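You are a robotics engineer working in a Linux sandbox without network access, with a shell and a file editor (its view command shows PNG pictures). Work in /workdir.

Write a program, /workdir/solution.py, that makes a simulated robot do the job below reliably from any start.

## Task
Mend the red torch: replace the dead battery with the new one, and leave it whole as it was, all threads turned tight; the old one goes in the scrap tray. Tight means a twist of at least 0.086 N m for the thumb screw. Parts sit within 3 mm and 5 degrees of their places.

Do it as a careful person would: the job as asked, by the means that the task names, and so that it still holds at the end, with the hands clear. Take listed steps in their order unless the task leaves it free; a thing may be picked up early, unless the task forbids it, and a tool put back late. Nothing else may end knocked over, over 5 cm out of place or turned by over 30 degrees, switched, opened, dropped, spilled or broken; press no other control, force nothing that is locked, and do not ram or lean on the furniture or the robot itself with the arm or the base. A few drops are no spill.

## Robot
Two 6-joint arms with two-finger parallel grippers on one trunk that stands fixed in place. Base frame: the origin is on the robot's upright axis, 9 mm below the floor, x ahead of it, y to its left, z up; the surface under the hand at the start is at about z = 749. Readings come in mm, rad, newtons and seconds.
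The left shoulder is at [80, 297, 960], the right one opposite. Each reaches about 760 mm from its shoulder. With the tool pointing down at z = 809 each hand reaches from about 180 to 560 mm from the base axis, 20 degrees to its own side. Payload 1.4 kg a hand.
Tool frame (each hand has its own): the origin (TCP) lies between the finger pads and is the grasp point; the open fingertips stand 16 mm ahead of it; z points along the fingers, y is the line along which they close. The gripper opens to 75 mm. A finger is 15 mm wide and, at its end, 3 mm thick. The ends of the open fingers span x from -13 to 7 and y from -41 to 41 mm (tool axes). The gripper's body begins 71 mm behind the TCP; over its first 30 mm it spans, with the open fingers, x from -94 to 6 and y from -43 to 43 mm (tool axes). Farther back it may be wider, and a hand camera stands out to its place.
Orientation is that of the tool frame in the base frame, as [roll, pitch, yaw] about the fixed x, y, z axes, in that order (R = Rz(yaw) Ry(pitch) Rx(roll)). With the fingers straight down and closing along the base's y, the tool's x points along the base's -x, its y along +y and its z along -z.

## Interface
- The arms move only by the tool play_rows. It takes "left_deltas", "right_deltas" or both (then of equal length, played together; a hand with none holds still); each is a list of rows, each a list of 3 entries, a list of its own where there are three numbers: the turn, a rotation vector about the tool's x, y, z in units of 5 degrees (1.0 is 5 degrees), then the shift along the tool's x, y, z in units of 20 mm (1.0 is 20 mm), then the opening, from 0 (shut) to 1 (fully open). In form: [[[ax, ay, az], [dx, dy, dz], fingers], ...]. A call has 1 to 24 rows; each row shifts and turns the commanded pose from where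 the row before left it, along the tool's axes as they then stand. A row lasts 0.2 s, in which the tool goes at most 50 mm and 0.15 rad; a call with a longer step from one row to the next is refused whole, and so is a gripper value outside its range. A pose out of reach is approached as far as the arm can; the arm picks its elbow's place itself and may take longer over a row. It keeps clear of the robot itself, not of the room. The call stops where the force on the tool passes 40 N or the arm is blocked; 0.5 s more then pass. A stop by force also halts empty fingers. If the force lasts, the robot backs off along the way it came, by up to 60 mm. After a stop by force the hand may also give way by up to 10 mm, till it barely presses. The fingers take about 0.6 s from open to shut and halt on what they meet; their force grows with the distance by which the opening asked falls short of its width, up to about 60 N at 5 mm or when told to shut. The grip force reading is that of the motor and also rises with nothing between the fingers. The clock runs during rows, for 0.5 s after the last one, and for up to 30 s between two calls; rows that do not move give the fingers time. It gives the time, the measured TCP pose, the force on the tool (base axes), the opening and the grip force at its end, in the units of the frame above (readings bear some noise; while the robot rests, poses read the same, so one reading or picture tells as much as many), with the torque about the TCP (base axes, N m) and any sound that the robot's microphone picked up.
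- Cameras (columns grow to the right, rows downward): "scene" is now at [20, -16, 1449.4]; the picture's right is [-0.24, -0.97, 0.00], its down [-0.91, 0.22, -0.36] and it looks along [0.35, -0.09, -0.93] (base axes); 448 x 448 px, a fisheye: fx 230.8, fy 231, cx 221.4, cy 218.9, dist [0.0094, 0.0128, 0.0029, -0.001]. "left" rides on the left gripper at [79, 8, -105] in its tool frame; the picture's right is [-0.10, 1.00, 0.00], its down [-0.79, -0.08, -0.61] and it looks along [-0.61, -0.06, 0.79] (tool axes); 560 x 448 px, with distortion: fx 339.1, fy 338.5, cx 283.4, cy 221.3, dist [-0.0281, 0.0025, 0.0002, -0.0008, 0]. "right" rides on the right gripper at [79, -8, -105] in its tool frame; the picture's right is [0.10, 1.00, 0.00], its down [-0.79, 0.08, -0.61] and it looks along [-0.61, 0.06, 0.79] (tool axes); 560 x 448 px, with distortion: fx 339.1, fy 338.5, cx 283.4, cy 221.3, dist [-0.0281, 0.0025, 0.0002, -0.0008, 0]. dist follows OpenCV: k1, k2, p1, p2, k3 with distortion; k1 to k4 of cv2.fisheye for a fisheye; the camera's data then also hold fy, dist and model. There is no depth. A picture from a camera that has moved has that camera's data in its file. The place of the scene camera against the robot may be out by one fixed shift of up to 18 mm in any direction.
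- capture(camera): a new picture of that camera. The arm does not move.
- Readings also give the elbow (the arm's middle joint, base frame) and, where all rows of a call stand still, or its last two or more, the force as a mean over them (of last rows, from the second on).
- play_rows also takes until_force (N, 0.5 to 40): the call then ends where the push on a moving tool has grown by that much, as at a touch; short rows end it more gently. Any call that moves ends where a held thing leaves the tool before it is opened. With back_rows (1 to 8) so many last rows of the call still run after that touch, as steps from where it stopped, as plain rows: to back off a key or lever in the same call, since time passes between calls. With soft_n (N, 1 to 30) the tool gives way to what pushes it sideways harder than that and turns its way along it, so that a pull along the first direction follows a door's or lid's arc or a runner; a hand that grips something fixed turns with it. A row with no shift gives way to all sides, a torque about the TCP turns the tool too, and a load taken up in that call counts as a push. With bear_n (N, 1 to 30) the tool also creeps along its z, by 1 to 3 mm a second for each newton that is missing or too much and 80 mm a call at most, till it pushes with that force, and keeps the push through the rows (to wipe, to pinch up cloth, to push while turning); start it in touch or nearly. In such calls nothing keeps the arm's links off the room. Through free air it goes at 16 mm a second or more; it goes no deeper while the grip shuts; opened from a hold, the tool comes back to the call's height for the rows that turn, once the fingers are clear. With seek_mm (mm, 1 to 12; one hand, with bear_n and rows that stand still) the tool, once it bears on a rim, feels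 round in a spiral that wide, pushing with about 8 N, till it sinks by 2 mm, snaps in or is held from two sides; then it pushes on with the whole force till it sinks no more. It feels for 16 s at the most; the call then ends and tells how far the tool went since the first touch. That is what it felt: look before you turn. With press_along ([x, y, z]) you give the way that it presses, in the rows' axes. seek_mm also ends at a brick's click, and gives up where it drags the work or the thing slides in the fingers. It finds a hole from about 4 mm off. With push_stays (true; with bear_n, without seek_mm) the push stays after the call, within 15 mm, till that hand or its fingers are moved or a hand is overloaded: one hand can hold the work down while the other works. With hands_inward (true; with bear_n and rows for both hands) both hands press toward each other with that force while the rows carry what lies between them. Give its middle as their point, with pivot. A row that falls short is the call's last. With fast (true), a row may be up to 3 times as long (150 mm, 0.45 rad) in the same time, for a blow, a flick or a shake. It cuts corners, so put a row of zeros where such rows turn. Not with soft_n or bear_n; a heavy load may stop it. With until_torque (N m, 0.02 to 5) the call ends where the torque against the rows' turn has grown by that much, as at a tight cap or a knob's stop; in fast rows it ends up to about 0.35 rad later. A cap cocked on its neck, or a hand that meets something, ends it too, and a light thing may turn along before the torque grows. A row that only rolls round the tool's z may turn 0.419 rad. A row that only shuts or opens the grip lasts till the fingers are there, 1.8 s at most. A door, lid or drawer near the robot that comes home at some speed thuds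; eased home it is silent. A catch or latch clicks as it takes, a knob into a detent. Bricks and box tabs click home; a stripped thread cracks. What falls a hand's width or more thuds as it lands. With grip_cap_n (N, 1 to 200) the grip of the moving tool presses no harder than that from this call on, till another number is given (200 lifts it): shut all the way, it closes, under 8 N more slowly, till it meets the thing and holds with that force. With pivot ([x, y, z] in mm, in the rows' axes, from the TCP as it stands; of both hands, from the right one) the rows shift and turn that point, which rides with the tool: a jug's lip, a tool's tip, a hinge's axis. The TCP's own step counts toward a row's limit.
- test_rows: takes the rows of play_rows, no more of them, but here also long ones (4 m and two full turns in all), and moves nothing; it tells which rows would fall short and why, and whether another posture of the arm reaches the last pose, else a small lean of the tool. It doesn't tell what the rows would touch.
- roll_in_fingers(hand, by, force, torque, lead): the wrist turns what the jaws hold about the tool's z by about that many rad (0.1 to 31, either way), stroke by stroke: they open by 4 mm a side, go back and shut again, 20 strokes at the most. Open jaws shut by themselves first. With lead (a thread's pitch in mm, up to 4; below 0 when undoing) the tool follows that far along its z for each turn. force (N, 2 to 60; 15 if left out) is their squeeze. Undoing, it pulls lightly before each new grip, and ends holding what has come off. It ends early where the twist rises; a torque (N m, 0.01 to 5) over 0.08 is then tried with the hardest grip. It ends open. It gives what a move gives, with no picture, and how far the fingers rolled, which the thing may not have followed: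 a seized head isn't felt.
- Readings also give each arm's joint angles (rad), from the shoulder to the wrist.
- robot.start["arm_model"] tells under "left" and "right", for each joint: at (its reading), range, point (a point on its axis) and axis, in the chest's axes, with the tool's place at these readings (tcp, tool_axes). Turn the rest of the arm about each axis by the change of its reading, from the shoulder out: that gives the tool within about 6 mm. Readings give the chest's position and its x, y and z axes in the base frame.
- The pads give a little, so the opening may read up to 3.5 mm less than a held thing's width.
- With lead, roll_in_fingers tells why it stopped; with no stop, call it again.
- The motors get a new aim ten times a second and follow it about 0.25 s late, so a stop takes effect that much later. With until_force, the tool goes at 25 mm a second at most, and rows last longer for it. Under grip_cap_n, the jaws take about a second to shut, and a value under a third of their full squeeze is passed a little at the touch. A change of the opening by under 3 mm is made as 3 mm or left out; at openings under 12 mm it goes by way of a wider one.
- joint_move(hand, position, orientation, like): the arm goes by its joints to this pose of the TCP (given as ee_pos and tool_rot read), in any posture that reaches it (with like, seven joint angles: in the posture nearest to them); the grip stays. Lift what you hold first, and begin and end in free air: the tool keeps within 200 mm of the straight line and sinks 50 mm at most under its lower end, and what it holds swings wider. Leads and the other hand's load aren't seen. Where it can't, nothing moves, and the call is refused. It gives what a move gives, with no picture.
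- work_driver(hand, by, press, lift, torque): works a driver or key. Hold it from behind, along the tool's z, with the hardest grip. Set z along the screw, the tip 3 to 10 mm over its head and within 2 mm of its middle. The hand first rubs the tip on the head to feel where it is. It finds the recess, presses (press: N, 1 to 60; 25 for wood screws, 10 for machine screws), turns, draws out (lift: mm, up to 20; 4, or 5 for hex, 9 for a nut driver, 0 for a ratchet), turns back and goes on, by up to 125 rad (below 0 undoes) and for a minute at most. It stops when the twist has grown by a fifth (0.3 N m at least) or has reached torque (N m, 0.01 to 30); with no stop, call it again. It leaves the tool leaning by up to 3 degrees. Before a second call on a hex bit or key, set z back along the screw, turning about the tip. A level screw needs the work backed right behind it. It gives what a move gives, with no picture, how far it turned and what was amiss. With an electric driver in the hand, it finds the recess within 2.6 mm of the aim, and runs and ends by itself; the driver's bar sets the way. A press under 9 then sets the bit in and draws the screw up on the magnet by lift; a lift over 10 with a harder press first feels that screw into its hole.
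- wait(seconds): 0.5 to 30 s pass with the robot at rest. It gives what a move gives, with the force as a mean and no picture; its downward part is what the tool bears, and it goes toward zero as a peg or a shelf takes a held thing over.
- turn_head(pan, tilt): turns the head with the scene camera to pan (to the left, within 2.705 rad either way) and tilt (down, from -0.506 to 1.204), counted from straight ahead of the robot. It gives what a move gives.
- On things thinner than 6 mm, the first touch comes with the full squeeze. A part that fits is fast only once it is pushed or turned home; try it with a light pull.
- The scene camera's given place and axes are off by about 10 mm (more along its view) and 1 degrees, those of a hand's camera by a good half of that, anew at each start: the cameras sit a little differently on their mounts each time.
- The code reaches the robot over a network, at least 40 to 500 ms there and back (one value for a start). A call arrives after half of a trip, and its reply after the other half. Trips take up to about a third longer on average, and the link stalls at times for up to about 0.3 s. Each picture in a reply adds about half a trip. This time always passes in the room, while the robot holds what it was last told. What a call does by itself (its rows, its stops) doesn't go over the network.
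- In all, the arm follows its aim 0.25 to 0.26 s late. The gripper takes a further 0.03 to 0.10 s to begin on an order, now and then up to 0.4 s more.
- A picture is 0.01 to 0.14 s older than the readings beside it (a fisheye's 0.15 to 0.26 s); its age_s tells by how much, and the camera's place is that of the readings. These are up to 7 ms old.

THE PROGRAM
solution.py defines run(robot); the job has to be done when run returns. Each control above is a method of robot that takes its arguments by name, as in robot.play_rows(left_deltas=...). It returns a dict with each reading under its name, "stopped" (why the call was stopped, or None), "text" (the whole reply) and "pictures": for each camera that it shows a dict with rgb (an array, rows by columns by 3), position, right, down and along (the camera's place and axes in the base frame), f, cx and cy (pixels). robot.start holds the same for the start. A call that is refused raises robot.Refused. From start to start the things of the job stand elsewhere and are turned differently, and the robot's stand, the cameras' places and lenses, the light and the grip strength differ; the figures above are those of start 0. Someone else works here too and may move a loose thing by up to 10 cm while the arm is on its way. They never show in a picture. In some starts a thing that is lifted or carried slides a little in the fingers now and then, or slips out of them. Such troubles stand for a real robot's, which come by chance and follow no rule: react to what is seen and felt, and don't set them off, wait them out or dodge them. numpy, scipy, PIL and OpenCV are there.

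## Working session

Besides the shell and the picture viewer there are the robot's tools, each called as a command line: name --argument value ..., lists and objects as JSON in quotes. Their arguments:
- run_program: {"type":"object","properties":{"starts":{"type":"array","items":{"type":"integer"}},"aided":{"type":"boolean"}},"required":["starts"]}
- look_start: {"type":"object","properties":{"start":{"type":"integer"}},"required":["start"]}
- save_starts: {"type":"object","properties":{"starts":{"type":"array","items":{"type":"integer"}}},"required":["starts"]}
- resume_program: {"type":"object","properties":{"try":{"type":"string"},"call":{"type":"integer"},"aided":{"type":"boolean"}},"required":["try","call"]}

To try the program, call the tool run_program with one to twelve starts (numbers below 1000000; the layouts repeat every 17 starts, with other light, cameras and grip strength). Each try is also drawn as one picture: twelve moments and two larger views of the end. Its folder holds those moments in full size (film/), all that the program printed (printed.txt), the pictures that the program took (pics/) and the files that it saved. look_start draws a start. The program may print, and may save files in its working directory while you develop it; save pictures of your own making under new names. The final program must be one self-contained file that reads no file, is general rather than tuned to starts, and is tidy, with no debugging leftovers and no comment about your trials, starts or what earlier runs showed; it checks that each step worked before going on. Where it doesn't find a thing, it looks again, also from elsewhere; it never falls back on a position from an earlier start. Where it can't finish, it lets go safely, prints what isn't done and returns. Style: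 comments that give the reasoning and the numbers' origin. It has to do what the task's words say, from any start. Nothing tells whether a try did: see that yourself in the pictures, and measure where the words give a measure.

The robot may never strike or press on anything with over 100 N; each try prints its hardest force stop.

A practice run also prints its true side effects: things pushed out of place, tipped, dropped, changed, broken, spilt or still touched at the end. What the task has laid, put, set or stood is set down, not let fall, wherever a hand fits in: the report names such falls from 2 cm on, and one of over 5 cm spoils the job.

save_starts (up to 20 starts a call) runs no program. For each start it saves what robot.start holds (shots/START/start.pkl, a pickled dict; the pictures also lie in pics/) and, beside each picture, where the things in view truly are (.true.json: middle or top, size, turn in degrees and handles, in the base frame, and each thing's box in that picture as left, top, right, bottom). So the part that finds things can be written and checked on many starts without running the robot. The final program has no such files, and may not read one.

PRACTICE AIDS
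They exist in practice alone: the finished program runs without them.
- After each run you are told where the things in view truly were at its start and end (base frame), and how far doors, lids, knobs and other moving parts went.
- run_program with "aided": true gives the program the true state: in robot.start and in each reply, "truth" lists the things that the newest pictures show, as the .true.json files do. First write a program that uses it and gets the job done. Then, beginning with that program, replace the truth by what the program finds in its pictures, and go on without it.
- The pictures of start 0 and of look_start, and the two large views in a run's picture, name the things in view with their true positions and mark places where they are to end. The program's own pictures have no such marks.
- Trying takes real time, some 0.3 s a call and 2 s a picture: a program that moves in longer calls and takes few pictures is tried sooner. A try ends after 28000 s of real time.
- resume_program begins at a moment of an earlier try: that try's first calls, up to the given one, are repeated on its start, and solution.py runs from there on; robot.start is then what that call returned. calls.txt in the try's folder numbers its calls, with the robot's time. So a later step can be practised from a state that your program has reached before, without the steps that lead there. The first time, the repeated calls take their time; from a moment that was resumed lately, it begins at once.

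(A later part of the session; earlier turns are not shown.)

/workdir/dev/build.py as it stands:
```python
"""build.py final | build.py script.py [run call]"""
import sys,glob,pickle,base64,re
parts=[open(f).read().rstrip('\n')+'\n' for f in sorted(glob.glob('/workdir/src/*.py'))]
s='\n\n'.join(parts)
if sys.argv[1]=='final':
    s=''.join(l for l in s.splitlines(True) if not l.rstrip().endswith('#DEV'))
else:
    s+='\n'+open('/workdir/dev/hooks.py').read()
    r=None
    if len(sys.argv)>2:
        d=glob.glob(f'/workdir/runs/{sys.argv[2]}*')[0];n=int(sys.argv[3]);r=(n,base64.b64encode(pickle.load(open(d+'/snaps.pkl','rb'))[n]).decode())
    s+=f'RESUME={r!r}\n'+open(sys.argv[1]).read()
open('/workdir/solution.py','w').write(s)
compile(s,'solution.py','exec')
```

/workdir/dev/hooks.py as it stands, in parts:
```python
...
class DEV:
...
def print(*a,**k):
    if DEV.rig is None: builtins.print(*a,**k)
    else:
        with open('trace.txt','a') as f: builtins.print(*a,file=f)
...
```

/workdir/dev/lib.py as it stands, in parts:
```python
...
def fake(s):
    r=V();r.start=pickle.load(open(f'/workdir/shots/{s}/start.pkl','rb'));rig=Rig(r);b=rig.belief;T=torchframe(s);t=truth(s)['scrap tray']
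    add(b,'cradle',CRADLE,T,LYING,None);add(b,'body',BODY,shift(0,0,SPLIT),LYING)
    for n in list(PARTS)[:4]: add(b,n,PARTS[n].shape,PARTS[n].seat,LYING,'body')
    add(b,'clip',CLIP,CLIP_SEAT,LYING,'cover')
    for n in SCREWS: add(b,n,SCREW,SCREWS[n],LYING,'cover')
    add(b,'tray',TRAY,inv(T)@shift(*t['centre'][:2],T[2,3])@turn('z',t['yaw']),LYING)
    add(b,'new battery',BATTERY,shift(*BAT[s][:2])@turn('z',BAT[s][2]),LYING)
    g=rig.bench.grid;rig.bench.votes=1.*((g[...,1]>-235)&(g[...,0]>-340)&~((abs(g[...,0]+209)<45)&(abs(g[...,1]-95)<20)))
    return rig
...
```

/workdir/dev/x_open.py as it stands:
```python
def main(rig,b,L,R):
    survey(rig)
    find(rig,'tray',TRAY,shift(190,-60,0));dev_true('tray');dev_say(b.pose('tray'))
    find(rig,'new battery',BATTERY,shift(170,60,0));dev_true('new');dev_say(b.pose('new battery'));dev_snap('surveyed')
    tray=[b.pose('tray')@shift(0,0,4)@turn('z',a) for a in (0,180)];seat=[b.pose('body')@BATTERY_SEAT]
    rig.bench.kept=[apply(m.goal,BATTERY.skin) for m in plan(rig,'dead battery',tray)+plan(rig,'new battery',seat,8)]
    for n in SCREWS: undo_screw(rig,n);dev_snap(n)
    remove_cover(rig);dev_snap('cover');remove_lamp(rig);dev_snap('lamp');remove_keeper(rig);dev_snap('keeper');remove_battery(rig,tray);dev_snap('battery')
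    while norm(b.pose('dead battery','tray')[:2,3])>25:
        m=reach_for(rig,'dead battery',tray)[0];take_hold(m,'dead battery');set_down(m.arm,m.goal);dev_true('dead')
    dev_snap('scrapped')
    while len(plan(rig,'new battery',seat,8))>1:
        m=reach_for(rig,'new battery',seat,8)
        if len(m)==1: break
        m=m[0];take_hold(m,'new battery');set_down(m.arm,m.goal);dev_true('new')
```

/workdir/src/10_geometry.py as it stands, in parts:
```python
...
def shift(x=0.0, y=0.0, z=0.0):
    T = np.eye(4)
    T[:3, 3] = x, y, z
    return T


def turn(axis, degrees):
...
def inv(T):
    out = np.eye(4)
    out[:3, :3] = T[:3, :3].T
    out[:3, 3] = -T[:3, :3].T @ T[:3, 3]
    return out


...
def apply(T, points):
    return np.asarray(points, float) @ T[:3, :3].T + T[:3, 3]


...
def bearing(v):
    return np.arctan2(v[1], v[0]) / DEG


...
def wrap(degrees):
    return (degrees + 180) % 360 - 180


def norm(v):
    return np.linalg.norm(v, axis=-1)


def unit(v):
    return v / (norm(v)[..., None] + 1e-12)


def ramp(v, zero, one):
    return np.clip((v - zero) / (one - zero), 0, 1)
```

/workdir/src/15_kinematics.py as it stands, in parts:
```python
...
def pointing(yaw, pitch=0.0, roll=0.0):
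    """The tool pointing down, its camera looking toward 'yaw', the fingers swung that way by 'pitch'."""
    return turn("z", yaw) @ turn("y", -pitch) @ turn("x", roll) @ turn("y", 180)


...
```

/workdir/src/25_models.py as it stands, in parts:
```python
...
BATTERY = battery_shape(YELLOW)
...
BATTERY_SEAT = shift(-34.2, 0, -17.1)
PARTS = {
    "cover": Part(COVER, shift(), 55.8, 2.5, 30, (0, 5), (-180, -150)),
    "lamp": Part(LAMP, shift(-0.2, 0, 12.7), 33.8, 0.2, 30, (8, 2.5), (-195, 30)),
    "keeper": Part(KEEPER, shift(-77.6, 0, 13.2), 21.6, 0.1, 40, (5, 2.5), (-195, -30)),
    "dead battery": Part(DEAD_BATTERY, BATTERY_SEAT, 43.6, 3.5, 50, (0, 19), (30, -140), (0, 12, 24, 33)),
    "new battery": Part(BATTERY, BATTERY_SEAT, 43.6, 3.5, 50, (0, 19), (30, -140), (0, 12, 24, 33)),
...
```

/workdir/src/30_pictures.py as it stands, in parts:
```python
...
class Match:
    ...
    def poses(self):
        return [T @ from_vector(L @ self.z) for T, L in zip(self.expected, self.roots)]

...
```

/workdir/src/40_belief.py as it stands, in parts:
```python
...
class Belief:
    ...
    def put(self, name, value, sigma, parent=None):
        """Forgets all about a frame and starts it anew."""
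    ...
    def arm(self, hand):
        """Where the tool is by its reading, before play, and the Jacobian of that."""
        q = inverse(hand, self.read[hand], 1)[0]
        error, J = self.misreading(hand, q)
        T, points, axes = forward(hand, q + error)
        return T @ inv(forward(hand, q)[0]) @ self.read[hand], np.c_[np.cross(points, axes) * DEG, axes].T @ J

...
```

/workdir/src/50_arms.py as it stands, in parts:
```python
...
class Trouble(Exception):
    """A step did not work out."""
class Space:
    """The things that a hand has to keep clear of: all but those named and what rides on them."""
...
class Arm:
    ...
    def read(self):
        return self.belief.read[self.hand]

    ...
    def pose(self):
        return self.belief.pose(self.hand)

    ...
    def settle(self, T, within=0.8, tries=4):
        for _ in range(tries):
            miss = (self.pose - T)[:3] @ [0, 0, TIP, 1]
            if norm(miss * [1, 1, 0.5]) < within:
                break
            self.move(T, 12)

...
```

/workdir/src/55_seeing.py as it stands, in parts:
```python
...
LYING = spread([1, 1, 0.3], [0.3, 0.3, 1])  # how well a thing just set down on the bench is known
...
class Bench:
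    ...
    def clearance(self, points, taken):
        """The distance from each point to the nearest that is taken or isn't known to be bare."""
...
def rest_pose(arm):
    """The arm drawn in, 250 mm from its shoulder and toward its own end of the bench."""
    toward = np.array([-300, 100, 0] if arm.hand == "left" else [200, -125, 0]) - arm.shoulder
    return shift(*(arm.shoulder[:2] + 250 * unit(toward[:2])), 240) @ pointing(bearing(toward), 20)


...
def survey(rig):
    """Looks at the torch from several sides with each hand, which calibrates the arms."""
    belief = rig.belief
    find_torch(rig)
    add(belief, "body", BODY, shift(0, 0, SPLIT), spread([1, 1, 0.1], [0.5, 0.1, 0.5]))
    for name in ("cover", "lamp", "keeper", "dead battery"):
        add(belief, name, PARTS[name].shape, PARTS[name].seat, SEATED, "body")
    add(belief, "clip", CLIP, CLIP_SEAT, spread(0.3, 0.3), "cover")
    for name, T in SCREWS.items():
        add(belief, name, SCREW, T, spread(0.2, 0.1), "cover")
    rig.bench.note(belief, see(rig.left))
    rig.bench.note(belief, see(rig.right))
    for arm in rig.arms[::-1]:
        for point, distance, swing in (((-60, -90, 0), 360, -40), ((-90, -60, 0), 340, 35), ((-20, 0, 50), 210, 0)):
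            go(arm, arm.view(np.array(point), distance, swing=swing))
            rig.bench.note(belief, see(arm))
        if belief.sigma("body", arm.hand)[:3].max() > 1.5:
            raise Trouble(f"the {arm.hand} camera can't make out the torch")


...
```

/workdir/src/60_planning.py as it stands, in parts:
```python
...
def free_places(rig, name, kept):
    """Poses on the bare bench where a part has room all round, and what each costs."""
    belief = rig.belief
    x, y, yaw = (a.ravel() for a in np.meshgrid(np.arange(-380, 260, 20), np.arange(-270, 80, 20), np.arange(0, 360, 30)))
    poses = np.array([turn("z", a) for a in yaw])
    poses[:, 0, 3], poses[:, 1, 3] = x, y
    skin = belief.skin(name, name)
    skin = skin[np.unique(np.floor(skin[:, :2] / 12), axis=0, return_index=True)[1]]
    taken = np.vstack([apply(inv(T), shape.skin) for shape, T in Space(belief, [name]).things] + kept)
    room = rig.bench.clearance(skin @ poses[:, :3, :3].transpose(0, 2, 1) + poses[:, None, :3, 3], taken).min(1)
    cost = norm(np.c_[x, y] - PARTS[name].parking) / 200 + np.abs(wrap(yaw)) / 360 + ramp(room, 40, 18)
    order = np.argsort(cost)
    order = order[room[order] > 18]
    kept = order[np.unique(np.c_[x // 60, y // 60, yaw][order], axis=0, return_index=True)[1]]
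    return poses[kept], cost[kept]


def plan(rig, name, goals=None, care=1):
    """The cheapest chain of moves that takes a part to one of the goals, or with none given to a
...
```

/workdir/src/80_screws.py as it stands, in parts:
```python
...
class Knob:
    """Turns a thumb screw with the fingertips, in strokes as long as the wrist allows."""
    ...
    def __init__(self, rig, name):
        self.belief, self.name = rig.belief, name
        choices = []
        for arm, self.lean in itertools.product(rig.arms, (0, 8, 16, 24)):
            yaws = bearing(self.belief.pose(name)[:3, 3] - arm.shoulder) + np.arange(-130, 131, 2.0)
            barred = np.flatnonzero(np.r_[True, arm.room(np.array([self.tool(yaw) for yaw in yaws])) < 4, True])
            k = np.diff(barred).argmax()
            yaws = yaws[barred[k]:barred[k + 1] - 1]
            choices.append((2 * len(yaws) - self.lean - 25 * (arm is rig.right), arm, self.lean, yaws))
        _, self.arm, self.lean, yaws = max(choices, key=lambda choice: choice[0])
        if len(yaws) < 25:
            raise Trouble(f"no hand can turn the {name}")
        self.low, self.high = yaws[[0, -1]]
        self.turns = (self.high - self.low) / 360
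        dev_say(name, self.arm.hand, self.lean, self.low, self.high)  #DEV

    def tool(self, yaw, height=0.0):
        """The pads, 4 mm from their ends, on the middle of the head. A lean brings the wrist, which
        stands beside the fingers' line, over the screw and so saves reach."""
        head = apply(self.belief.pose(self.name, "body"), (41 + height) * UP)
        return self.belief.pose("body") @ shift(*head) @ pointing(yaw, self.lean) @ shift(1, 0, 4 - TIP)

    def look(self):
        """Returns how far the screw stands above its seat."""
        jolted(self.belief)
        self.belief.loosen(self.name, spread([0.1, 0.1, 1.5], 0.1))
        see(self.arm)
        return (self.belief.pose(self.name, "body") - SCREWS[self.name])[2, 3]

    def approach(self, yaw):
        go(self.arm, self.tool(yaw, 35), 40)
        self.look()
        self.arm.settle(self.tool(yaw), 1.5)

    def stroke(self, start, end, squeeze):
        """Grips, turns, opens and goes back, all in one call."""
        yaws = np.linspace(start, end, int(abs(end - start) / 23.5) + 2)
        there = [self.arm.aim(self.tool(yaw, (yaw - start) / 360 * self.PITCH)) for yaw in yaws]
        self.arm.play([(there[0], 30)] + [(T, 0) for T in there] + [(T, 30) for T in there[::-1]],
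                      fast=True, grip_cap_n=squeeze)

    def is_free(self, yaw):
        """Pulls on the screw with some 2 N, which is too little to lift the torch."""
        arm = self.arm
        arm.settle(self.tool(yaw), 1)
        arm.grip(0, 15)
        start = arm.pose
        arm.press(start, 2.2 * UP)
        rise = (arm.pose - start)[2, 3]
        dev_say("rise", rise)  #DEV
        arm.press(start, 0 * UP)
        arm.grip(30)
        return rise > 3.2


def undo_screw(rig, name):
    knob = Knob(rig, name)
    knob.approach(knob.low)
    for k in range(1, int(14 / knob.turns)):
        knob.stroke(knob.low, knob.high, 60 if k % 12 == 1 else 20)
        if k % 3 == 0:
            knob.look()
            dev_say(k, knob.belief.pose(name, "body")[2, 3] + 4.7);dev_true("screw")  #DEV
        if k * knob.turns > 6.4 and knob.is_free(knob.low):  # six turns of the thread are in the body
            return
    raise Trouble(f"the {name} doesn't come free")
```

```bash
cd /workdir && python3 - <<'EOF'
p='src/60_planning.py';s=open(p).read()
s=s.replace('''    taken = np.vstack([apply(inv(T), shape.skin) for shape, T in Space(belief, [name]).things] + kept)
    room = rig.bench.clearance(skin @ poses[:, :3, :3].transpose(0, 2, 1) + poses[:, None, :3, 3], taken).min(1)
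    cost = norm(np.c_[x, y] - PARTS[name].parking) / 200 + np.abs(wrap(yaw)) / 360 + ramp(room, 40, 18)
''','''    outlines = skin @ poses[:, :3, :3].transpose(0, 2, 1) + poses[:, None, :3, 3]
    taken = [apply(inv(T), shape.skin) for shape, T in Space(belief, [name]).things]
    room, spare = (rig.bench.clearance(outlines, np.vstack(taken + more)).min(1) for more in ([], kept))
    cost = norm(np.c_[x, y] - PARTS[name].parking) / 200 + np.abs(wrap(yaw)) / 360 + ramp(room, 40, 18) + 3 * (spare < 25)
''')
open(p,'w').write(s)
p='src/55_seeing.py';s=open(p).read()
s=s.replace('''250 * unit(toward[:2])), 240) @ pointing(bearing(toward), 20)''','''275 * unit(toward[:2])), 240) @ pointing(bearing(toward), 15)''').replace("drawn in, 250 mm","drawn in, 275 mm")
open(p,'w').write(s)
EOF
cd dev; cat > reach.py <<'EOF'
from lib import *
def say(*a): builtins.print(a[1][:5],*[f"{m[0][0]}{m[1]}{m[2] if any(m[2]) else ''}r{m[3]}@{m[4]}".replace(', ',',') for m in a[2:]],end='; ')
for s in map(int,sys.argv[1:]) if sys.argv[1:] else range(17):
    rig=fake(s);b=rig.belief;t=time.time();print('\n',s,'rest',*[round(float(a.room(rest_pose(a)))) for a in rig.arms],end=' ')
    try:
        tray=[b.pose('tray')@shift(0,0,4)@turn('z',a) for a in (0,180)];seat=[b.pose('body')@BATTERY_SEAT]
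        dev_say=lambda *a:0
        rig.bench.kept=[apply(m.goal,BATTERY.skin) for m in plan(rig,'dead battery',tray)+plan(rig,'new battery',seat,8)]
        for n in ('cover','lamp','keeper','dead battery'):
            dev_say=say if n[0] in 'cd' else lambda *a:0
            m=plan(rig,n,tray if n[0]=='d' else None);b.put(n,m[-1].goal,LYING,'cradle')
        plan(rig,'new battery',seat,8)
    except Trouble as e: print(e)
EOF
python3 reach.py
```

```text
 0 rest 15 17    > plan dead battery ('left', (0, 0, 0), (0, 0), 40, '20 -150 0') ('right', (0, 0, 0), '', 20, '197 -123 -0')
   > plan new battery ('right', (180, 32, 0), (-10, 0), 10, '20 -150 0') ('left', (0, 0, 0), '', 43, '-34 0 0')
   > plan cover ('left', (0, 0, 0), (0, 0), 35, '-60 -150 0')
   > plan lamp ('left', (0, 0, 0), (0, 0), 32, '-200 10 0')
   > plan keeper ('left', (0, 0, 0), (0, 0), 42, '-200 -50 0')
   > plan dead battery ('left', (0, 16, 0), (0, 0), 38, '197 -123 -0')
   > plan new battery ('left', (0, 44, 0), (30, 10), 10, '-34 0 0')

 1 rest 16 18    > plan dead battery ('left', (0, 0, 0), (0, 0), 40, '20 -130 0') ('right', (0, 0, 0), '', 28, '197 -124 -0')
   > plan new battery ('right', (180, 44, 0), (0, 0), 12, '20 -150 0') ('left', (0, 0, 0), '', 42, '-34 -0 0')
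   > plan cover ('left', (0, 0, 0), (0, 0), 33, '-180 -110 0')
   > plan lamp ('left', (0, 0, 0), (0, 0), 30, '-200 30 0')
   > plan keeper ('left', (0, 0, 0), (0, 0), 42, '-280 30 90')
   > plan dead battery ('left', (0, 0, 0), (0, 0), 40, '40 -150 0') ('right', (0, 0, 0), '', 30, '197 -124 -0')
   > plan new battery ('right', (180, 44, 0), (0, 0), 12, '20 -130 0') ('left', (0, 0, 0), '', 41, '-34 -0 0')

 2 rest 26 26    > plan dead battery ('left', (0, 0, 0), (0, 0), 21, '-20 -150 0') ('right', (0, 8, 0), '', 40, '195 -126 0')
   > plan new battery ('right', (0, 52, 12), (10, 0), 18, '-20 -150 0') ('left', (0, 0, 0), '', 23, '-34 -0 0')
   > plan cover ('left', (0, 4, 0), (0, 0), 8, '-220 -90 90')
   > plan lamp ('left', (0, 8, 0), (0, 0), 16, '-120 -110 30')
   > plan keeper ('left', (0, 0, 0), (0, 0), 29, '-120 -190 0')
   > plan dead battery ('left', (0, 0, 0), (0, 0), 21, '40 -150 90') ('right', (0, 8, 0), '', 48, '195 -126 0')
   > plan new battery ('right', (0, 52, 12), (10, 0), 18, '20 -130 90') ('left', (0, 0, 0), '', 25, '-34 -0 0')

 3 rest 18 20    > plan dead battery ('left', (0, 0, 0), (0, 0), 37, '40 -130 0') ('right', (0, 0, 0), '', 32, '196 -124 180')
   > plan new battery ('left', (0, 24, 0), (0, 0), 18, '20 -150 0') ('left', (0, 0, 0), '', 36, '-34 -0 0')
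   > plan cover ('left', (0, 0, 0), (0, 0), 30, '-200 -110 -30')
   > plan lamp ('left', (0, 0, 0), (0, 0), 27, '-280 30 30')
   > plan keeper ('left', (0, 0, 0), (0, 0), 40, '-200 30 0')
   > plan dead battery ('left', (0, 0, 0), (0, 0), 37, '40 -150 0') ('right', (0, 0, 0), '', 36, '196 -124 180')
   > plan new battery ('left', (0, 24, 0), (0, 0), 18, '40 -150 0') ('left', (0, 0, 0), '', 32, '-34 -0 0')

 4 rest 26 26    > plan dead battery ('left', (0, 0, 0), (0, 0), 24, '20 -130 60') ('right', (0, 0, 0), '', 35, '196 -126 -0')
   > plan new battery ('right', (0, 40, 0), (0, 0), 9, '20 -130 60') ('left', (0, 0, 0), '', 18, '-34 -0 0')
   > plan cover ('left', (0, 4, 0), (0, 0), 14, '-220 -90 90')
   > plan lamp ('left', (0, 4, 0), (0, 0), 5, '-120 -110 0')
   > plan keeper ('left', (0, 0, 0), (0, 0), 30, '-120 -190 0')
   > plan dead battery ('left', (0, 0, 0), (0, 0), 24, '20 -150 90') ('right', (0, 0, 0), '', 39, '196 -126 -0')
   > plan new battery ('right', (0, 40, 0), (0, 0), 9, '20 -150 60') ('left', (0, 0, 0), '', 19, '-34 -0 0')

 5 rest -5 12    > plan dead battery ('left', (0, 0, 0), (0, 0), 40, '20 -110 0') ('left', (0, 24, 0), '', 20, '212 -23 64')
   > plan new battery ('left', (180, 36, 0), (0, 0), 14, '60 -130 -120') ('left', (0, 0, 0), '', 6, '-34 0 0')
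   > plan cover ('left', (0, 0, 0), (0, 0), 44, '0 -150 0')
   > plan lamp ('left', (0, 0, 0), (0, 0), 41, '-200 10 90')
   > plan keeper ('left', (0, 0, 0), (0, 0), 31, '160 -150 60')
   > plan dead battery ('left', (0, 20, 0), (0, 0), 18, '212 -23 64')
   > plan new battery ('left', (180, 52, 0), (0, 0), 56, '240 -170 -120') ('right', (180, 0, 0), '', 28, '240 -170 -30') ('left', (0, 24, 0), '', 15, '-34 0 0')

 6 rest 27 27    > plan dead battery ('left', (0, 0, 0), (0, 0), 24, '20 -150 60') ('right', (0, 0, 0), '', 45, '195 -127 -0')
   > plan new battery ('left', (0, 56, 0), (10, 0), 7, '20 -130 60') ('left', (0, 0, 0), '', 12, '-34 -0 0')
   > plan cover ('left', (0, 4, 0), (0, 0), 13, '-180 -110 0')
   > plan lamp ('left', (0, 4, 0), (0, 0), 4, '-200 30 0')
   > plan keeper ('left', (0, 0, 0), (0, 0), 31, '-280 10 0')
   > plan dead battery ('left', (0, 0, 0), (0, 0), 24, '20 -130 90') ('right', (0, 0, 0), '', 42, '195 -127 -0')
   > plan new battery ('left', (0, 56, 0), (10, 0), 7, '20 -130 60') ('left', (0, 0, 0), '', 12, '-34 -0 0')

 7 rest 26 26    > plan dead battery ('left', (0, 0, 0), (0, 0), 36, '20 -150 30') ('right', (0, 0, 0), '', 47, '195 -127 0')
   > plan new battery ('left', (0, 52, 0), (0, 0), 9, '-20 -130 -30') ('left', (0, 0, 0), '', 39, '-34 -0 0')
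   > plan cover ('left', (0, 0, 0), (0, 0), 29, '-180 -90 120')
   > plan lamp ('left', (0, 0, 0), (0, 0), 25, '-40 -110 0')
   > plan keeper ('left', (0, 0, 0), (0, 0), 39, '-300 70 90')
   > plan dead battery ('left', (0, 0, 0), (0, 0), 36, '60 -130 90') ('right', (0, 0, 0), '', 42, '195 -127 0')
   > plan new battery ('right', (0, 0, 0), (0, 10), 20, '60 -130 90') ('left', (0, 0, 0), '', 28, '-34 -0 0')

 8 rest 14 19    > plan dead battery ('left', (0, 0, 0), (0, 0), 45, '20 -130 0') ('left', (0, 32, 0), '', 13, '235 52 41')
   > plan new battery ('left', (0, 0, 0), (0, 0), 37, '-34 -0 0')
   > plan cover ('left', (0, 0, 0), (0, 0), 42, '0 -150 0')
   > plan lamp ('left', (0, 0, 0), (0, 0), 39, '-200 10 -30')
   > plan keeper ('left', (0, 0, 0), (0, 0), 35, '160 -50 -90')
   > plan dead battery ('left', (0, 32, 0), (0, 0), 9, '235 52 41')
   > plan new battery ('left', (0, 0, 0), (0, 0), 37, '-34 -0 0')

 9 rest 24 23    > plan dead battery ('left', (0, 0, 0), (0, 0), 45, '20 -150 30') ('right', (0, 0, 0), '', 19, '197 -124 -0')
   > plan new battery ('right', (180, 0, 0), (10, 0), 5, '20 -150 0') ('left', (0, 0, 0), '', 43, '-34 0 0')
   > plan cover ('left', (0, 0, 0), (0, 0), 39, '0 -150 0')
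   > plan lamp ('left', (0, 0, 0), (0, 0), 36, '-200 10 0')
   > plan keeper ('left', (0, 0, 0), (0, 0), 42, '-180 -70 -30')
   > plan dead battery ('right', (0, 0, 0), (0, 0), 18, '197 -124 -0')
   > plan new battery ('right', (0, 4, 0), (0, -10), 11, '-34 0 0')

 10 rest 27 27    > plan dead battery ('right', (180, 0, 0), (0, 0), 31, '197 -125 -0')
   > plan new battery ('right', (180, 28, 0), (0, 0), 17, '20 -150 0') ('left', (0, 8, 0), '', 36, '-34 0 0')
   > plan cover ('right', (180, 0, 0), (0, 0), 34, '-180 -150 0')
   > plan lamp ('right', (0, 0, 0), (0, 0), 11, '-200 -10 30')
   > plan keeper ('left', (0, 0, 0), (0, 0), 6, '-280 30 0')
   > plan dead battery ('right', (180, 0, 0), (0, 0), 31, '197 -125 -0')
   > plan new battery ('right', (180, 28, 0), (0, 0), 17, '40 -150 0') ('left', (0, 8, 0), '', 21, '-34 0 0')

 11 rest 23 22    > plan dead battery ('left', (0, 0, 0), (0, 0), 36, '20 -150 0') ('right', (0, 0, 0), '', 27, '195 -127 0')
   > plan new battery ('right', (0, 56, 0), (0, 0), 3, '40 -130 30') ('left', (0, 0, 0), '', 33, '-34 -0 0')
   > plan cover ('left', (0, 0, 0), (0, 0), 29, '-200 -110 0')
   > plan lamp ('left', (0, 0, 0), (0, 0), 25, '-200 30 0')
   > plan keeper ('left', (0, 0, 0), (0, 0), 39, '-280 10 0')
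   > plan dead battery ('left', (0, 0, 0), (0, 0), 36, '20 -150 0') ('right', (0, 0, 0), '', 27, '195 -127 0')
   > plan new battery ('right', (0, 56, 0), (0, 0), 3, '20 -130 30') ('left', (0, 0, 0), '', 38, '-34 -0 0')

 12 rest 27 27    > plan dead battery ('left', (0, 0, 0), (0, 0), 24, '-20 -150 0') ('right', (0, 0, 0), '', 37, '197 -124 -0')
   > plan new battery ('left', (180, 56, 24), (30, 0), 3, '20 -150 -120') ('left', (0, 0, 0), '', 5, '-34 -0 0')
   > plan cover ('left', (0, 4, 0), (0, 0), 14, '-220 -90 90')
   > plan lamp ('left', (0, 4, 0), (0, 0), 5, '-120 -110 30')
   > plan keeper ('left', (0, 0, 0), (0, 0), 30, '-120 -190 0')
   > plan dead battery ('left', (0, 0, 0), (0, 0), 24, '20 -150 90') ('right', (0, 0, 0), '', 39, '197 -124 -0')
   > plan new battery ('left', (180, 56, 24), (30, 0), 3, '40 -150 -120') ('left', (0, 0, 0), '', 5, '-34 -0 0')

 13 rest 29 29    > plan dead battery ('left', (0, 0, 0), (0, 0), 29, '-20 -130 0') ('right', (0, 0, 0), '', 40, '197 -124 0')
   > plan new battery ('left', (0, 56, 12), (-20, 0), 3, '20 -130 60') ('left', (0, 0, 0), '', 24, '-34 -0 0')
   > plan cover ('left', (0, 0, 0), (0, 0), 11, '-220 -90 -60')
   > plan lamp ('left', (0, 4, 0), (0, 0), 18, '-60 -110 0')
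   > plan keeper ('left', (0, 0, 0), (0, 0), 34, '-60 -190 0')
   > plan dead battery ('left', (0, 0, 0), (0, 0), 29, '40 -130 90') ('right', (0, 0, 0), '', 37, '197 -124 0')
   > plan new battery ('left', (0, 56, 12), (-20, 0), 3, '40 -150 60') ('left', (0, 0, 0), '', 4, '-34 -0 0')

 14 rest 27 25    > plan dead battery ('left', (0, 0, 0), (0, 0), 34, '40 -130 0') ('right', (0, 4, 0), '', 38, '196 -125 0')
   > plan new battery ('left', (180, 56, 0), (-10, 0), 7, '20 -150 -120') ('left', (0, 0, 0), '', 6, '-34 -0 0')
   > plan cover ('left', (0, 0, 0), (0, 0), 26, '-200 -110 -30')
   > plan lamp ('left', (0, 0, 0), (0, 0), 22, '-280 30 30')
   > plan keeper ('left', (0, 0, 0), (0, 0), 38, '-200 30 0')
   > plan dead battery ('left', (0, 0, 0), (0, 0), 34, '20 -130 0') ('right', (0, 4, 0), '', 37, '196 -125 0')
   > plan new battery ('left', (180, 56, 0), (-10, 0), 7, '20 -130 -120') ('left', (0, 0, 0), '', 3, '-34 -0 0')

 15 rest 28 28    > plan dead battery ('left', (0, 0, 0), (0, 0), 18, '-20 -130 0') ('right', (0, 12, 0), '', 42, '197 -125 0')
   > plan new battery ('right', (0, 48, 24), (30, 0), 12, '-20 -110 0') ('left', (0, 0, 0), '', 12, '-34 -0 0')
   > plan cover ('left', (0, 8, 0), (0, 0), 17, '-220 -90 90')
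   > plan lamp ('left', (0, 8, 0), (0, 0), 9, '-120 -110 90')
   > plan keeper ('left', (0, 0, 0), (0, 0), 28, '-120 -190 0')
   > plan dead battery ('left', (0, 0, 0), (0, 0), 18, '20 -130 90') ('right', (0, 12, 0), '', 53, '197 -125 0')
   > plan new battery ('right', (0, 48, 24), (30, 0), 12, '-20 -130 60') ('left', (0, 0, 0), '', 28, '-34 -0 0')

 16 rest 20 22    > plan dead battery ('left', (0, 0, 0), (0, 0), 38, '20 -130 0') ('right', (0, 4, 0), '', 37, '196 -126 -0')
   > plan new battery ('left', (180, 36, 0), (0, 0), 10, '20 -150 -120') ('left', (0, 0, 0), '', 10, '-34 -0 0')
   > plan cover ('left', (0, 4, 0), (0, 0), 39, '-180 -90 120')
   > plan lamp ('left', (0, 0, 0), (0, 0), 29, '-40 -110 0')
   > plan keeper ('left', (0, 0, 0), (0, 0), 41, '-300 70 90')
   > plan dead battery ('left', (0, 0, 0), (0, 0), 38, '60 -150 90') ('right', (0, 4, 0), '', 38, '196 -126 -0')
   > plan new battery ('left', (180, 36, 0), (0, 0), 10, '40 -130 90') ('left', (0, 0, 0), '', 31, '-34 -0 0')
```

```bash
cd /workdir && python3 - <<'EOF'
p='src/80_screws.py';s=open(p).read()
a=s.index('    def is_free(self')
s=s[:a]+'''
def undo_screw(rig, name):
    """Six turns of the thread are in the body, so a free screw stands 4 mm higher and rises no more."""
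    knob = Knob(rig, name)
    height = knob.approach(knob.low)
    for _ in range(12):
        for _ in range(round(1.3 / knob.turns)):
            knob.stroke(knob.low, knob.high, 60 if height < 0.6 else 20)
        before, height = height, knob.look()
        dev_say("height", height)  #DEV
        if before > 3.4 and height < before + 0.45:
            return
    raise Trouble(f"the {name} doesn't come free")
'''
s=s.replace('''        self.look()
        self.arm.settle(self.tool(yaw), 1.5)
''','''        self.look()
        self.arm.settle(self.tool(yaw), 1.5)
        return self.look()
''')
s=s.replace("np.arange(-130, 131, 2.0)","np.arange(-116, 117, 2.0)")
open(p,'w').write(s)
p='dev/reach.py';s=open(p).read()
s=s.replace('from lib import *','from lib import *\nimport lib').replace('        dev_say=','        lib.dev_say=')
open(p,'w').write(s)
EOF
python3 dev/build.py dev/x_open.py
```

```text
(no output)
```

run_program --starts '[0,2,5,10]' --aided true

```text
start 0: the program ran to its end; ended at 300 s after 85 calls; force stops 0; side effects: none; picture: runs/030_start0/film.png
truly, at the start (base frame, mm): new battery middle [600.0, -52.0, 764.0], turned -117.0 degrees; case cover middle [442.0, 164.0, 809.0], turned -51.0 degrees; grip clip middle [456.0, 222.0, 793.0], turned -51.0 degrees; thumb screw middle [366.0, 234.0, 808.0], turned -51.0 degrees; scrap tray top [459.0, -76.0, 753.0], turned -51.0 degrees; torch body middle [442.0, 164.0, 786.0], turned -51.0 degrees; scrap tray middle [459.0, -76.0, 762.0], turned -51.0 degrees; leaflet middle [694.0, 335.0, 882.0], turned -57.0 degrees; brown mailer right lid wing middle [196.0, 575.0, 751.0], turned to 0.0 degrees (shut 90.0, open 0.0)
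truly, at the end (base frame, mm): new battery middle [600.0, -52.0, 764.0], turned -117.0 degrees; case cover middle [444.0, 163.0, 809.0], turned -50.0 degrees; grip clip middle [458.0, 221.0, 793.0], turned -51.0 degrees; thumb screw middle [368.0, 232.0, 811.0], turned -126.0 degrees; thumb screw middle [458.0, 123.0, 811.0], turned 148.0 degrees; scrap tray top [459.0, -76.0, 753.0], turned -51.0 degrees; torch body middle [444.0, 163.0, 786.0], turned -51.0 degrees; scrap tray middle [459.0, -76.0, 762.0], turned -51.0 degrees; leaflet middle [694.0, 335.0, 882.0], turned -57.0 degrees
truly, parts that move: brown mailer right lid wing turns from 90 (shut) to 0 (open) degrees: 0 at the start, 0 to 0 on the way, 0 at the end; brown mailer lid turns from 90 (shut) to 0 (open) degrees: -0 at the start, -0 to -0 on the way, -0 at the end; brown mailer back wall turns from 90 (shut) to 0 (open) degrees: -0 at the start, -0 to -0 on the way, -0 at the end; brown mailer front wall turns from 90 (shut) to 0 (open) degrees: 0 at the start, 0 to 0 on the way, 0 at the end; brown mailer left lid wing turns from 90 (shut) to 0 (open) degrees: 0 at the start, 0 to 0 on the way, 0 at the end; brown mailer left back ear turns from 90 (shut) to 0 (open) degrees: 0 at the start, 0 to 0 on the way, 0 at the end; brown mailer right inner wall turns from 90 (shut) to 0 (open) degrees: -0 at the start, -0 to -0 on the way, -0 at the end; brown mailer right back ear turns from 90 (shut) to 0 (open) degrees: 0 at the start, 0 to 0 on the way, 0 at the end
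FAILED Trouble("the rear screw doesn't come free")

start 2: the program ran to its end; ended at 249 s after 76 calls; force stops 0; side effects: none; picture: runs/030_start2/film.png
truly, at the start (base frame, mm): new battery middle [685.0, -13.0, 759.0], turned -2.0 degrees; case cover middle [500.0, 73.0, 804.0], turned -41.0 degrees; grip clip middle [504.0, 133.0, 787.0], turned -41.0 degrees; thumb screw middle [414.0, 130.0, 803.0], turned -41.0 degrees; thumb screw middle [520.0, 36.0, 803.0], turned -41.0 degrees; scrap tray top [555.0, -161.0, 748.0], turned -41.0 degrees; brown mailer right lid wing middle [191.0, 439.0, 746.0], turned to 0.0 degrees (shut 90.0, open 0.0); brown mailer tuck flap middle [171.0, 561.0, 746.0], turned to -0.0 degrees (shut 90.0, open 0.0); brown mailer lid middle [119.0, 502.0, 746.0], turned to -0.0 degrees (shut 90.0, open 0.0); leaflet middle [285.0, 714.0, 877.0], turned -41.0 degrees; brown mailer right inner wall middle [149.0, 257.0, 746.0], turned to -0.0 degrees (shut 90.0, open 0.0); brown mailer left lid wing middle [48.0, 565.0, 746.0], turned to 0.0 degrees (shut 90.0, open 0.0); torch body middle [500.0, 73.0, 781.0], turned -41.0 degrees; brown mailer left back ear middle [-12.0, 508.0, 746.0], turned to 0.0 degrees (shut 90.0, open 0.0); scrap tray middle [555.0, -161.0, 757.0], turned -41.0 degrees; brown mailer front wall middle [-44.0, 317.0, 746.0], turned to 0.0 degrees (shut 90.0, open 0.0)
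truly, at the end (base frame, mm): new battery middle [685.0, -13.0, 759.0], turned -2.0 degrees; case cover middle [500.0, 74.0, 804.0], turned -41.0 degrees; grip clip middle [504.0, 133.0, 787.0], turned -41.0 degrees; thumb screw middle [413.0, 130.0, 803.0], turned -41.0 degrees; thumb screw middle [521.0, 37.0, 806.0], turned -80.0 degrees; scrap tray top [555.0, -161.0, 748.0], turned -41.0 degrees; torch body middle [500.0, 74.0, 781.0], turned -41.0 degrees; scrap tray middle [555.0, -161.0, 757.0], turned -41.0 degrees; leaflet middle [707.0, 242.0, 877.0], turned -51.0 degrees
truly, parts that move: brown mailer right lid wing turns from 90 (shut) to 0 (open) degrees: 0 at the start, 0 to 0 on the way, 0 at the end; brown mailer tuck flap turns from 90 (shut) to 0 (open) degrees: -0 at the start, -0 to -0 on the way, -0 at the end; brown mailer lid turns from 90 (shut) to 0 (open) degrees: -0 at the start, -0 to -0 on the way, -0 at the end; brown mailer right inner wall turns from 90 (shut) to 0 (open) degrees: -0 at the start, -0 to -0 on the way, -0 at the end; brown mailer left lid wing turns from 90 (shut) to 0 (open) degrees: 0 at the start, 0 to 0 on the way, 0 at the end; brown mailer left back ear turns from 90 (shut) to 0 (open) degrees: 0 at the start, 0 to 0 on the way, 0 at the end; brown mailer front wall turns from 90 (shut) to 0 (open) degrees: 0 at the start, 0 to 0 on the way, 0 at the end; brown mailer right wall top turns from 90 (shut) to 0 (open) degrees: -0 at the start, -0 to -0 on the way, -0 at the end
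FAILED Trouble("the front screw doesn't come free")

start 5: the program ran to its end; ended at 294 s after 88 calls; force stops 0; side effects: none; picture: runs/030_start5/film.png
truly, at the start (base frame, mm): new battery middle [649.0, 103.0, 751.0], turned 139.0 degrees; case cover middle [395.0, 186.0, 796.0], turned -40.0 degrees; grip clip middle [398.0, 245.0, 779.0], turned -40.0 degrees; thumb screw middle [308.0, 239.0, 795.0], turned -40.0 degrees; thumb screw middle [417.0, 149.0, 795.0], turned -40.0 degrees; scrap tray top [533.0, 21.0, 740.0], turned 24.0 degrees; torch body middle [395.0, 186.0, 773.0], turned -40.0 degrees; leaflet middle [510.0, 438.0, 869.0], turned -51.0 degrees; scrap tray middle [533.0, 21.0, 749.0], turned 24.0 degrees; brown mailer right lid wing middle [75.0, 542.0, 738.0], turned to 0.0 degrees (shut 90.0, open 0.0)
truly, at the end (base frame, mm): new battery middle [649.0, 103.0, 751.0], turned 139.0 degrees; case cover middle [396.0, 185.0, 796.0], turned -39.0 degrees; grip clip middle [399.0, 244.0, 779.0], turned -39.0 degrees; thumb screw middle [309.0, 238.0, 798.0], turned -135.0 degrees; scrap tray top [533.0, 21.0, 740.0], turned 24.0 degrees; torch body middle [396.0, 185.0, 773.0], turned -39.0 degrees; leaflet middle [510.0, 438.0, 869.0], turned -51.0 degrees; scrap tray middle [533.0, 21.0, 749.0], turned 24.0 degrees; brown mailer right lid wing middle [75.0, 542.0, 738.0], turned to 0.0 degrees (shut 90.0, open 0.0)
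truly, parts that move: brown mailer right lid wing turns from 90 (shut) to 0 (open) degrees: 0 at the start, 0 to 0 on the way, 0 at the end; brown mailer tuck flap turns from 90 (shut) to 0 (open) degrees: -0 at the start, -0 to -0 on the way, -0 at the end; brown mailer lid turns from 90 (shut) to 0 (open) degrees: -0 at the start, -0 to -0 on the way, -0 at the end; brown mailer back wall turns from 90 (shut) to 0 (open) degrees: -0 at the start, -0 to -0 on the way, -0 at the end; brown mailer left lid wing turns from 90 (shut) to 0 (open) degrees: 0 at the start, 0 to 0 on the way, 0 at the end
FAILED Trouble("the rear screw doesn't come free")

start 10: the program ran to its end; ended at 238 s after 71 calls; force stops 0; side effects: none; picture: runs/030_start10/film.png
truly, at the start (base frame, mm): new battery middle [633.0, -301.0, 755.0], turned -145.0 degrees; case cover middle [451.0, -87.0, 800.0], turned -84.0 degrees; grip clip middle [495.0, -46.0, 784.0], turned -84.0 degrees; thumb screw middle [426.0, 13.0, 799.0], turned -84.0 degrees; scrap tray top [333.0, -297.0, 744.0], turned -84.0 degrees; scrap tray middle [333.0, -297.0, 753.0], turned -84.0 degrees; brown mailer right outer wall middle [311.0, 355.0, 742.0], turned to -0.0 degrees (shut 90.0, open 0.0); brown mailer middle [299.0, 469.0, 742.0], turned -84.0 degrees; brown mailer right wall top middle [314.0, 320.0, 742.0], turned to -0.0 degrees (shut 90.0, open 0.0); brown mailer right front ear middle [228.0, 359.0, 742.0], turned to -0.0 degrees (shut 90.0, open 0.0); brown mailer right back ear middle [391.0, 376.0, 742.0], turned to 0.0 degrees (shut 90.0, open 0.0); brown mailer front wall middle [217.0, 460.0, 742.0], turned to 0.0 degrees (shut 90.0, open 0.0); brown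 mailer right inner wall middle [318.0, 286.0, 742.0], turned to -0.0 degrees (shut 90.0, open 0.0); brown mailer back wall middle [382.0, 478.0, 742.0], turned to -0.0 degrees (shut 90.0, open 0.0); brown mailer right lid wing middle [472.0, 392.0, 742.0], turned to 0.0 degrees (shut 90.0, open 0.0); brown mailer lid middle [462.0, 486.0, 742.0], turned to -0.0 degrees (shut 90.0, open 0.0)
truly, at the end (base frame, mm): new battery middle [633.0, -301.0, 755.0], turned -145.0 degrees; case cover middle [452.0, -99.0, 800.0], turned -84.0 degrees; grip clip middle [495.0, -57.0, 784.0], turned -84.0 degrees; thumb screw middle [427.0, 1.0, 802.0], turned 60.0 degrees; thumb screw middle [442.0, -140.0, 802.0], turned 155.0 degrees; scrap tray top [333.0, -297.0, 744.0], turned -84.0 degrees; torch body middle [452.0, -98.0, 777.0], turned -84.0 degrees; scrap tray middle [333.0, -297.0, 753.0], turned -84.0 degrees; leaflet middle [694.0, 6.0, 873.0], turned -89.0 degrees; brown mailer right inner wall middle [318.0, 286.0, 742.0], turned to -0.0 degrees (shut 90.0, open 0.0); brown mailer right lid wing middle [472.0, 392.0, 742.0], turned to 0.0 degrees (shut 90.0, open 0.0)
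truly, parts that move: brown mailer right outer wall turns from 90 (shut) to 0 (open) degrees: -0 at the start, -0 to -0 on the way, -0 at the end; brown mailer right wall top turns from 90 (shut) to 0 (open) degrees: -0 at the start, -0 to -0 on the way, -0 at the end; brown mailer right front ear turns from 90 (shut) to 0 (open) degrees: -0 at the start, -0 to -0 on the way, -0 at the end; brown mailer right back ear turns from 90 (shut) to 0 (open) degrees: 0 at the start, 0 to 0 on the way, 0 at the end; brown mailer front wall turns from 90 (shut) to 0 (open) degrees: 0 at the start, 0 to 0 on the way, 0 at the end; brown mailer right inner wall turns from 90 (shut) to 0 (open) degrees: -0 at the start, -0 to -0 on the way, -0 at the end; brown mailer back wall turns from 90 (shut) to 0 (open) degrees: -0 at the start, -0 to -0 on the way, -0 at the end; brown mailer right lid wing turns from 90 (shut) to 0 (open) degrees: 0 at the start, 0 to 0 on the way, 0 at the end
FAILED Trouble('the left arm stopped: stopped in row 10 (left hand): the held thing left the tool; the commanded pose is now the measured one')
```

```bash
cd /workdir && for s in 0 2 5 10; do grep -E "height|screw (left|right)" runs/030_start$s/trace.txt | sed 's/   > //; s/height //' | tr '\n' ' '; echo; done; sed -n '/SNAP/,$p' runs/030_start10/trace.txt | cut -c1-200 | sed -n 4,24p; tail -32 runs/030_start10/trace.txt | head -14| cut -c1-200
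```

```text
front screw left 0 -89.38 142.62 0.57 1.57 2.45 3.06 3.51 3.33 rear screw left 0 -78.05 153.95 -0.76 -0.05 0.59 1.16 1.28 1.21 1.21 0.85 0.78 1.06 0.69 1.1 
front screw left 24 -71.05 92.95 -0.14 1.87 2.58 3.35 3.32 3.36 3.34 2.86 2.93 3.09 3.14 3.13 
front screw left 0 -99.25 132.75 0.32 1.17 2.45 3.02 3.1 3.46 3.28 rear screw left 0 -90.17 141.83 -0.0 0.47 1.48 2.27 1.97 1.85 2.11 2.4 2.16 2.27 1.75 1.84 
front screw right 0 -7.62 224.38 0.69 1.38 2.23 3.35 3.1 3.45 3.15 rear screw left 0 -70.18 161.82 0.02 1.34 1.89 2.16 2.56     knob.stroke(knob.low, knob.high, 60 if < 0.6 else 20) 
   > front screw right 0 -7.62 224.38
22 t51 R17  tip[39.2 0.8 104.7] r[-7.4 0.0 -0.9] push[-0.1 0.1 -0.3] Mz0.01 o40.1 g0 
   fit 23r 0.91 z2.3 cradle 0.86/80 [-1.4 -1.1 0.9 -0.1 0.2 0.2]; body 0.97/33; cover 0.94/321; clip 1.00/33; front screw 0.67/44; rear screw 0.00/0
24 t53 R3  tip[39.6 1.5 72.8] r[-7.6 0.4 -0.0] push[-0.6 0.1 -1.5] Mz-0.01 o40.1 g0 
25 t54 R1  tip[37.8 -0.6 70.1] r[-7.6 -0.0 -0.3] push[0.1 -0.2 0.5] Mz0.04 o40.1 g0 
   fit 26r 0.86 z1.4 cradle 0.95/101 [-0.5 -0.1 0.5 -0.0 0.1 0.1]; body 0.91/34; cover 0.84/390; clip 0.99/56; front screw 0.67/52; rear screw 0.00/0
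27 t61 R23 fast=True grip_cap_n=60 tip[38.9 0.5 71.0] r[-7.6 0.1 -0.4] push[0.1 -0.0 0.4] Mz0.06 o29.6 g0 
28 t67 R23 fast=True grip_cap_n=60 tip[39.6 1.6 70.8] r[-7.6 0.0 -0.4] push[0.1 0.0 0.4] Mz0.05 o30.6 g0 
   fit 29r 0.80 z1.4 cradle 0.76/98 [0.2 0.2 0.1 -0.0 -0.0 0.1]; body 0.80/35; cover 0.80/405; clip 1.00/54; front screw 0.73/53; rear screw 0.00/0
   > height 0.69
30 t75 R23 fast=True grip_cap_n=20 tip[39.5 -0.2 70.4] r[-8.0 0.2 -0.2] push[0.3 -0.3 1.2] Mz0.05 o29.9 g0 
31 t81 R23 fast=True grip_cap_n=20 tip[39.9 -0.5 71.9] r[-7.8 0.3 -0.3] push[0.0 -0.0 0.4] Mz0.02 o29.9 g0 
   fit 32r 0.82 z1.6 cradle 0.78/95 [-0.4 -0.5 -0.3 -0.1 0.0 0.1]; body 0.83/35; cover 0.83/401; clip 0.92/49; front screw 0.65/53; rear screw 0.00/0
   > height 1.38
33 t88 R23 fast=True grip_cap_n=20 tip[40.0 0.6 72.3] r[-7.8 0.3 -0.1] push[0.0 -0.1 0.5] Mz0.05 o29.9 g0 
34 t95 R23 fast=True grip_cap_n=20 tip[39.6 -1.7 71.9] r[-7.9 0.4 -0.2] push[0.1 -0.1 0.8] Mz0.02 o29.9 g0 
   fit 35r 0.79 z1.5 cradle 0.80/97 [-0.5 0.4 0.3 -0.0 0.1 0.1]; body 0.89/35; cover 0.77/403; clip 0.93/53; front screw 0.75/53; rear screw 0.00/0
   > height 2.23
36 t102 R23 fast=True grip_cap_n=20 tip[40.0 -1.2 73.6] r[-7.6 0.4 -0.5] push[-0.0 0.3 0.2] Mz0.04 o29.9 g0 
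37 t108 R23 fast=True grip_cap_n=20 tip[40.2 -0.2 72.6] r[-7.9 0.1 -0.1] push[0.3 -0.2 0.9] Mz0.03 o29.6 g0 
   fit 38r 0.79 z1.3 cradle 0.76/96 [0.1 -0.2 0.3 -0.1 0.1 0.1]; body 0.79/33; cover 0.78/399; clip 0.90/52; front screw 0.78/53; rear screw 0.00/0
60 t193 L23 fast=True grip_cap_n=60 tip[-99.8 2.7 69.2] r[-70.0 1.2 -1.1] push[0.4 -0.4 1.2] Mz0.08 o29.6 g0 
   fit 61l 0.80 z2.4 cradle 0.81/207 [0.5 0.0 0.8 -0.0 -0.1 -0.0]; body 0.75/103; cover 0.95/164; clip 0.50/104; front screw 1.00/2; rear screw 0.94/43
   > height 1.34
62 t200 L23 fast=True grip_cap_n=20 tip[-100.1 4.0 69.7] r[-70.0 1.2 -1.2] push[0.3 -1.3 1.9] Mz0.04 o29.9 g0 
63 t206 L23 fast=True grip_cap_n=20 tip[-99.2 2.0 68.8] r[-69.8 1.6 -1.1] push[0.0 -1.0 2.1] Mz0.05 o29.9 g0 
   fit 64l 0.76 z3.6 cradle 0.77/218 [1.1 0.0 0.9 0.0 -0.2 -0.1]; body 0.54/91; cover 0.87/165; clip 0.73/101; front screw 0.00/0; rear screw 0.99/38
   > height 1.89
65 t213 L23 fast=True grip_cap_n=20 tip[-96.4 1.0 70.1] r[-69.9 0.7 -1.1] push[0.3 -0.7 1.6] Mz0.08 o29.9 g0 
66 t220 L23 fast=True grip_cap_n=20 tip[-96.9 1.4 68.5] r[-69.9 0.9 -1.1] push[0.2 -0.7 2.2] Mz0.02 o29.9 g0 
   fit 67l 0.82 z2.1 cradle 0.83/220 [-0.5 0.9 -0.1 0.1 0.0 0.1]; body 0.90/99; cover 0.93/163; clip 0.28/77; front screw 0.00/0; rear screw 0.91/45
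   > height 2.16
68 t227 L23 fast=True grip_cap_n=20 tip[-95.7 -0.6 70.1] r[-70.0 1.6 -1.2] push[-0.1 -0.4 1.7] Mz0.01 o29.6 g0 
69 t234 L23 fast=True grip_cap_n=20 tip[-96.2 1.3 69.2] r[-70.0 1.1 -1.6] push[0.5 -0.7 1.8] Mz0.05 o30.3 g0 
   fit 70l 0.80 z3.6 cradle 0.81/226 [-0.5 -0.8 -1.3 -0.0 0.2 -0.2]; body 0.55/94; cover 0.93/163; clip 0.75/87; front screw 1.00/3; rear screw 1.00/45
```

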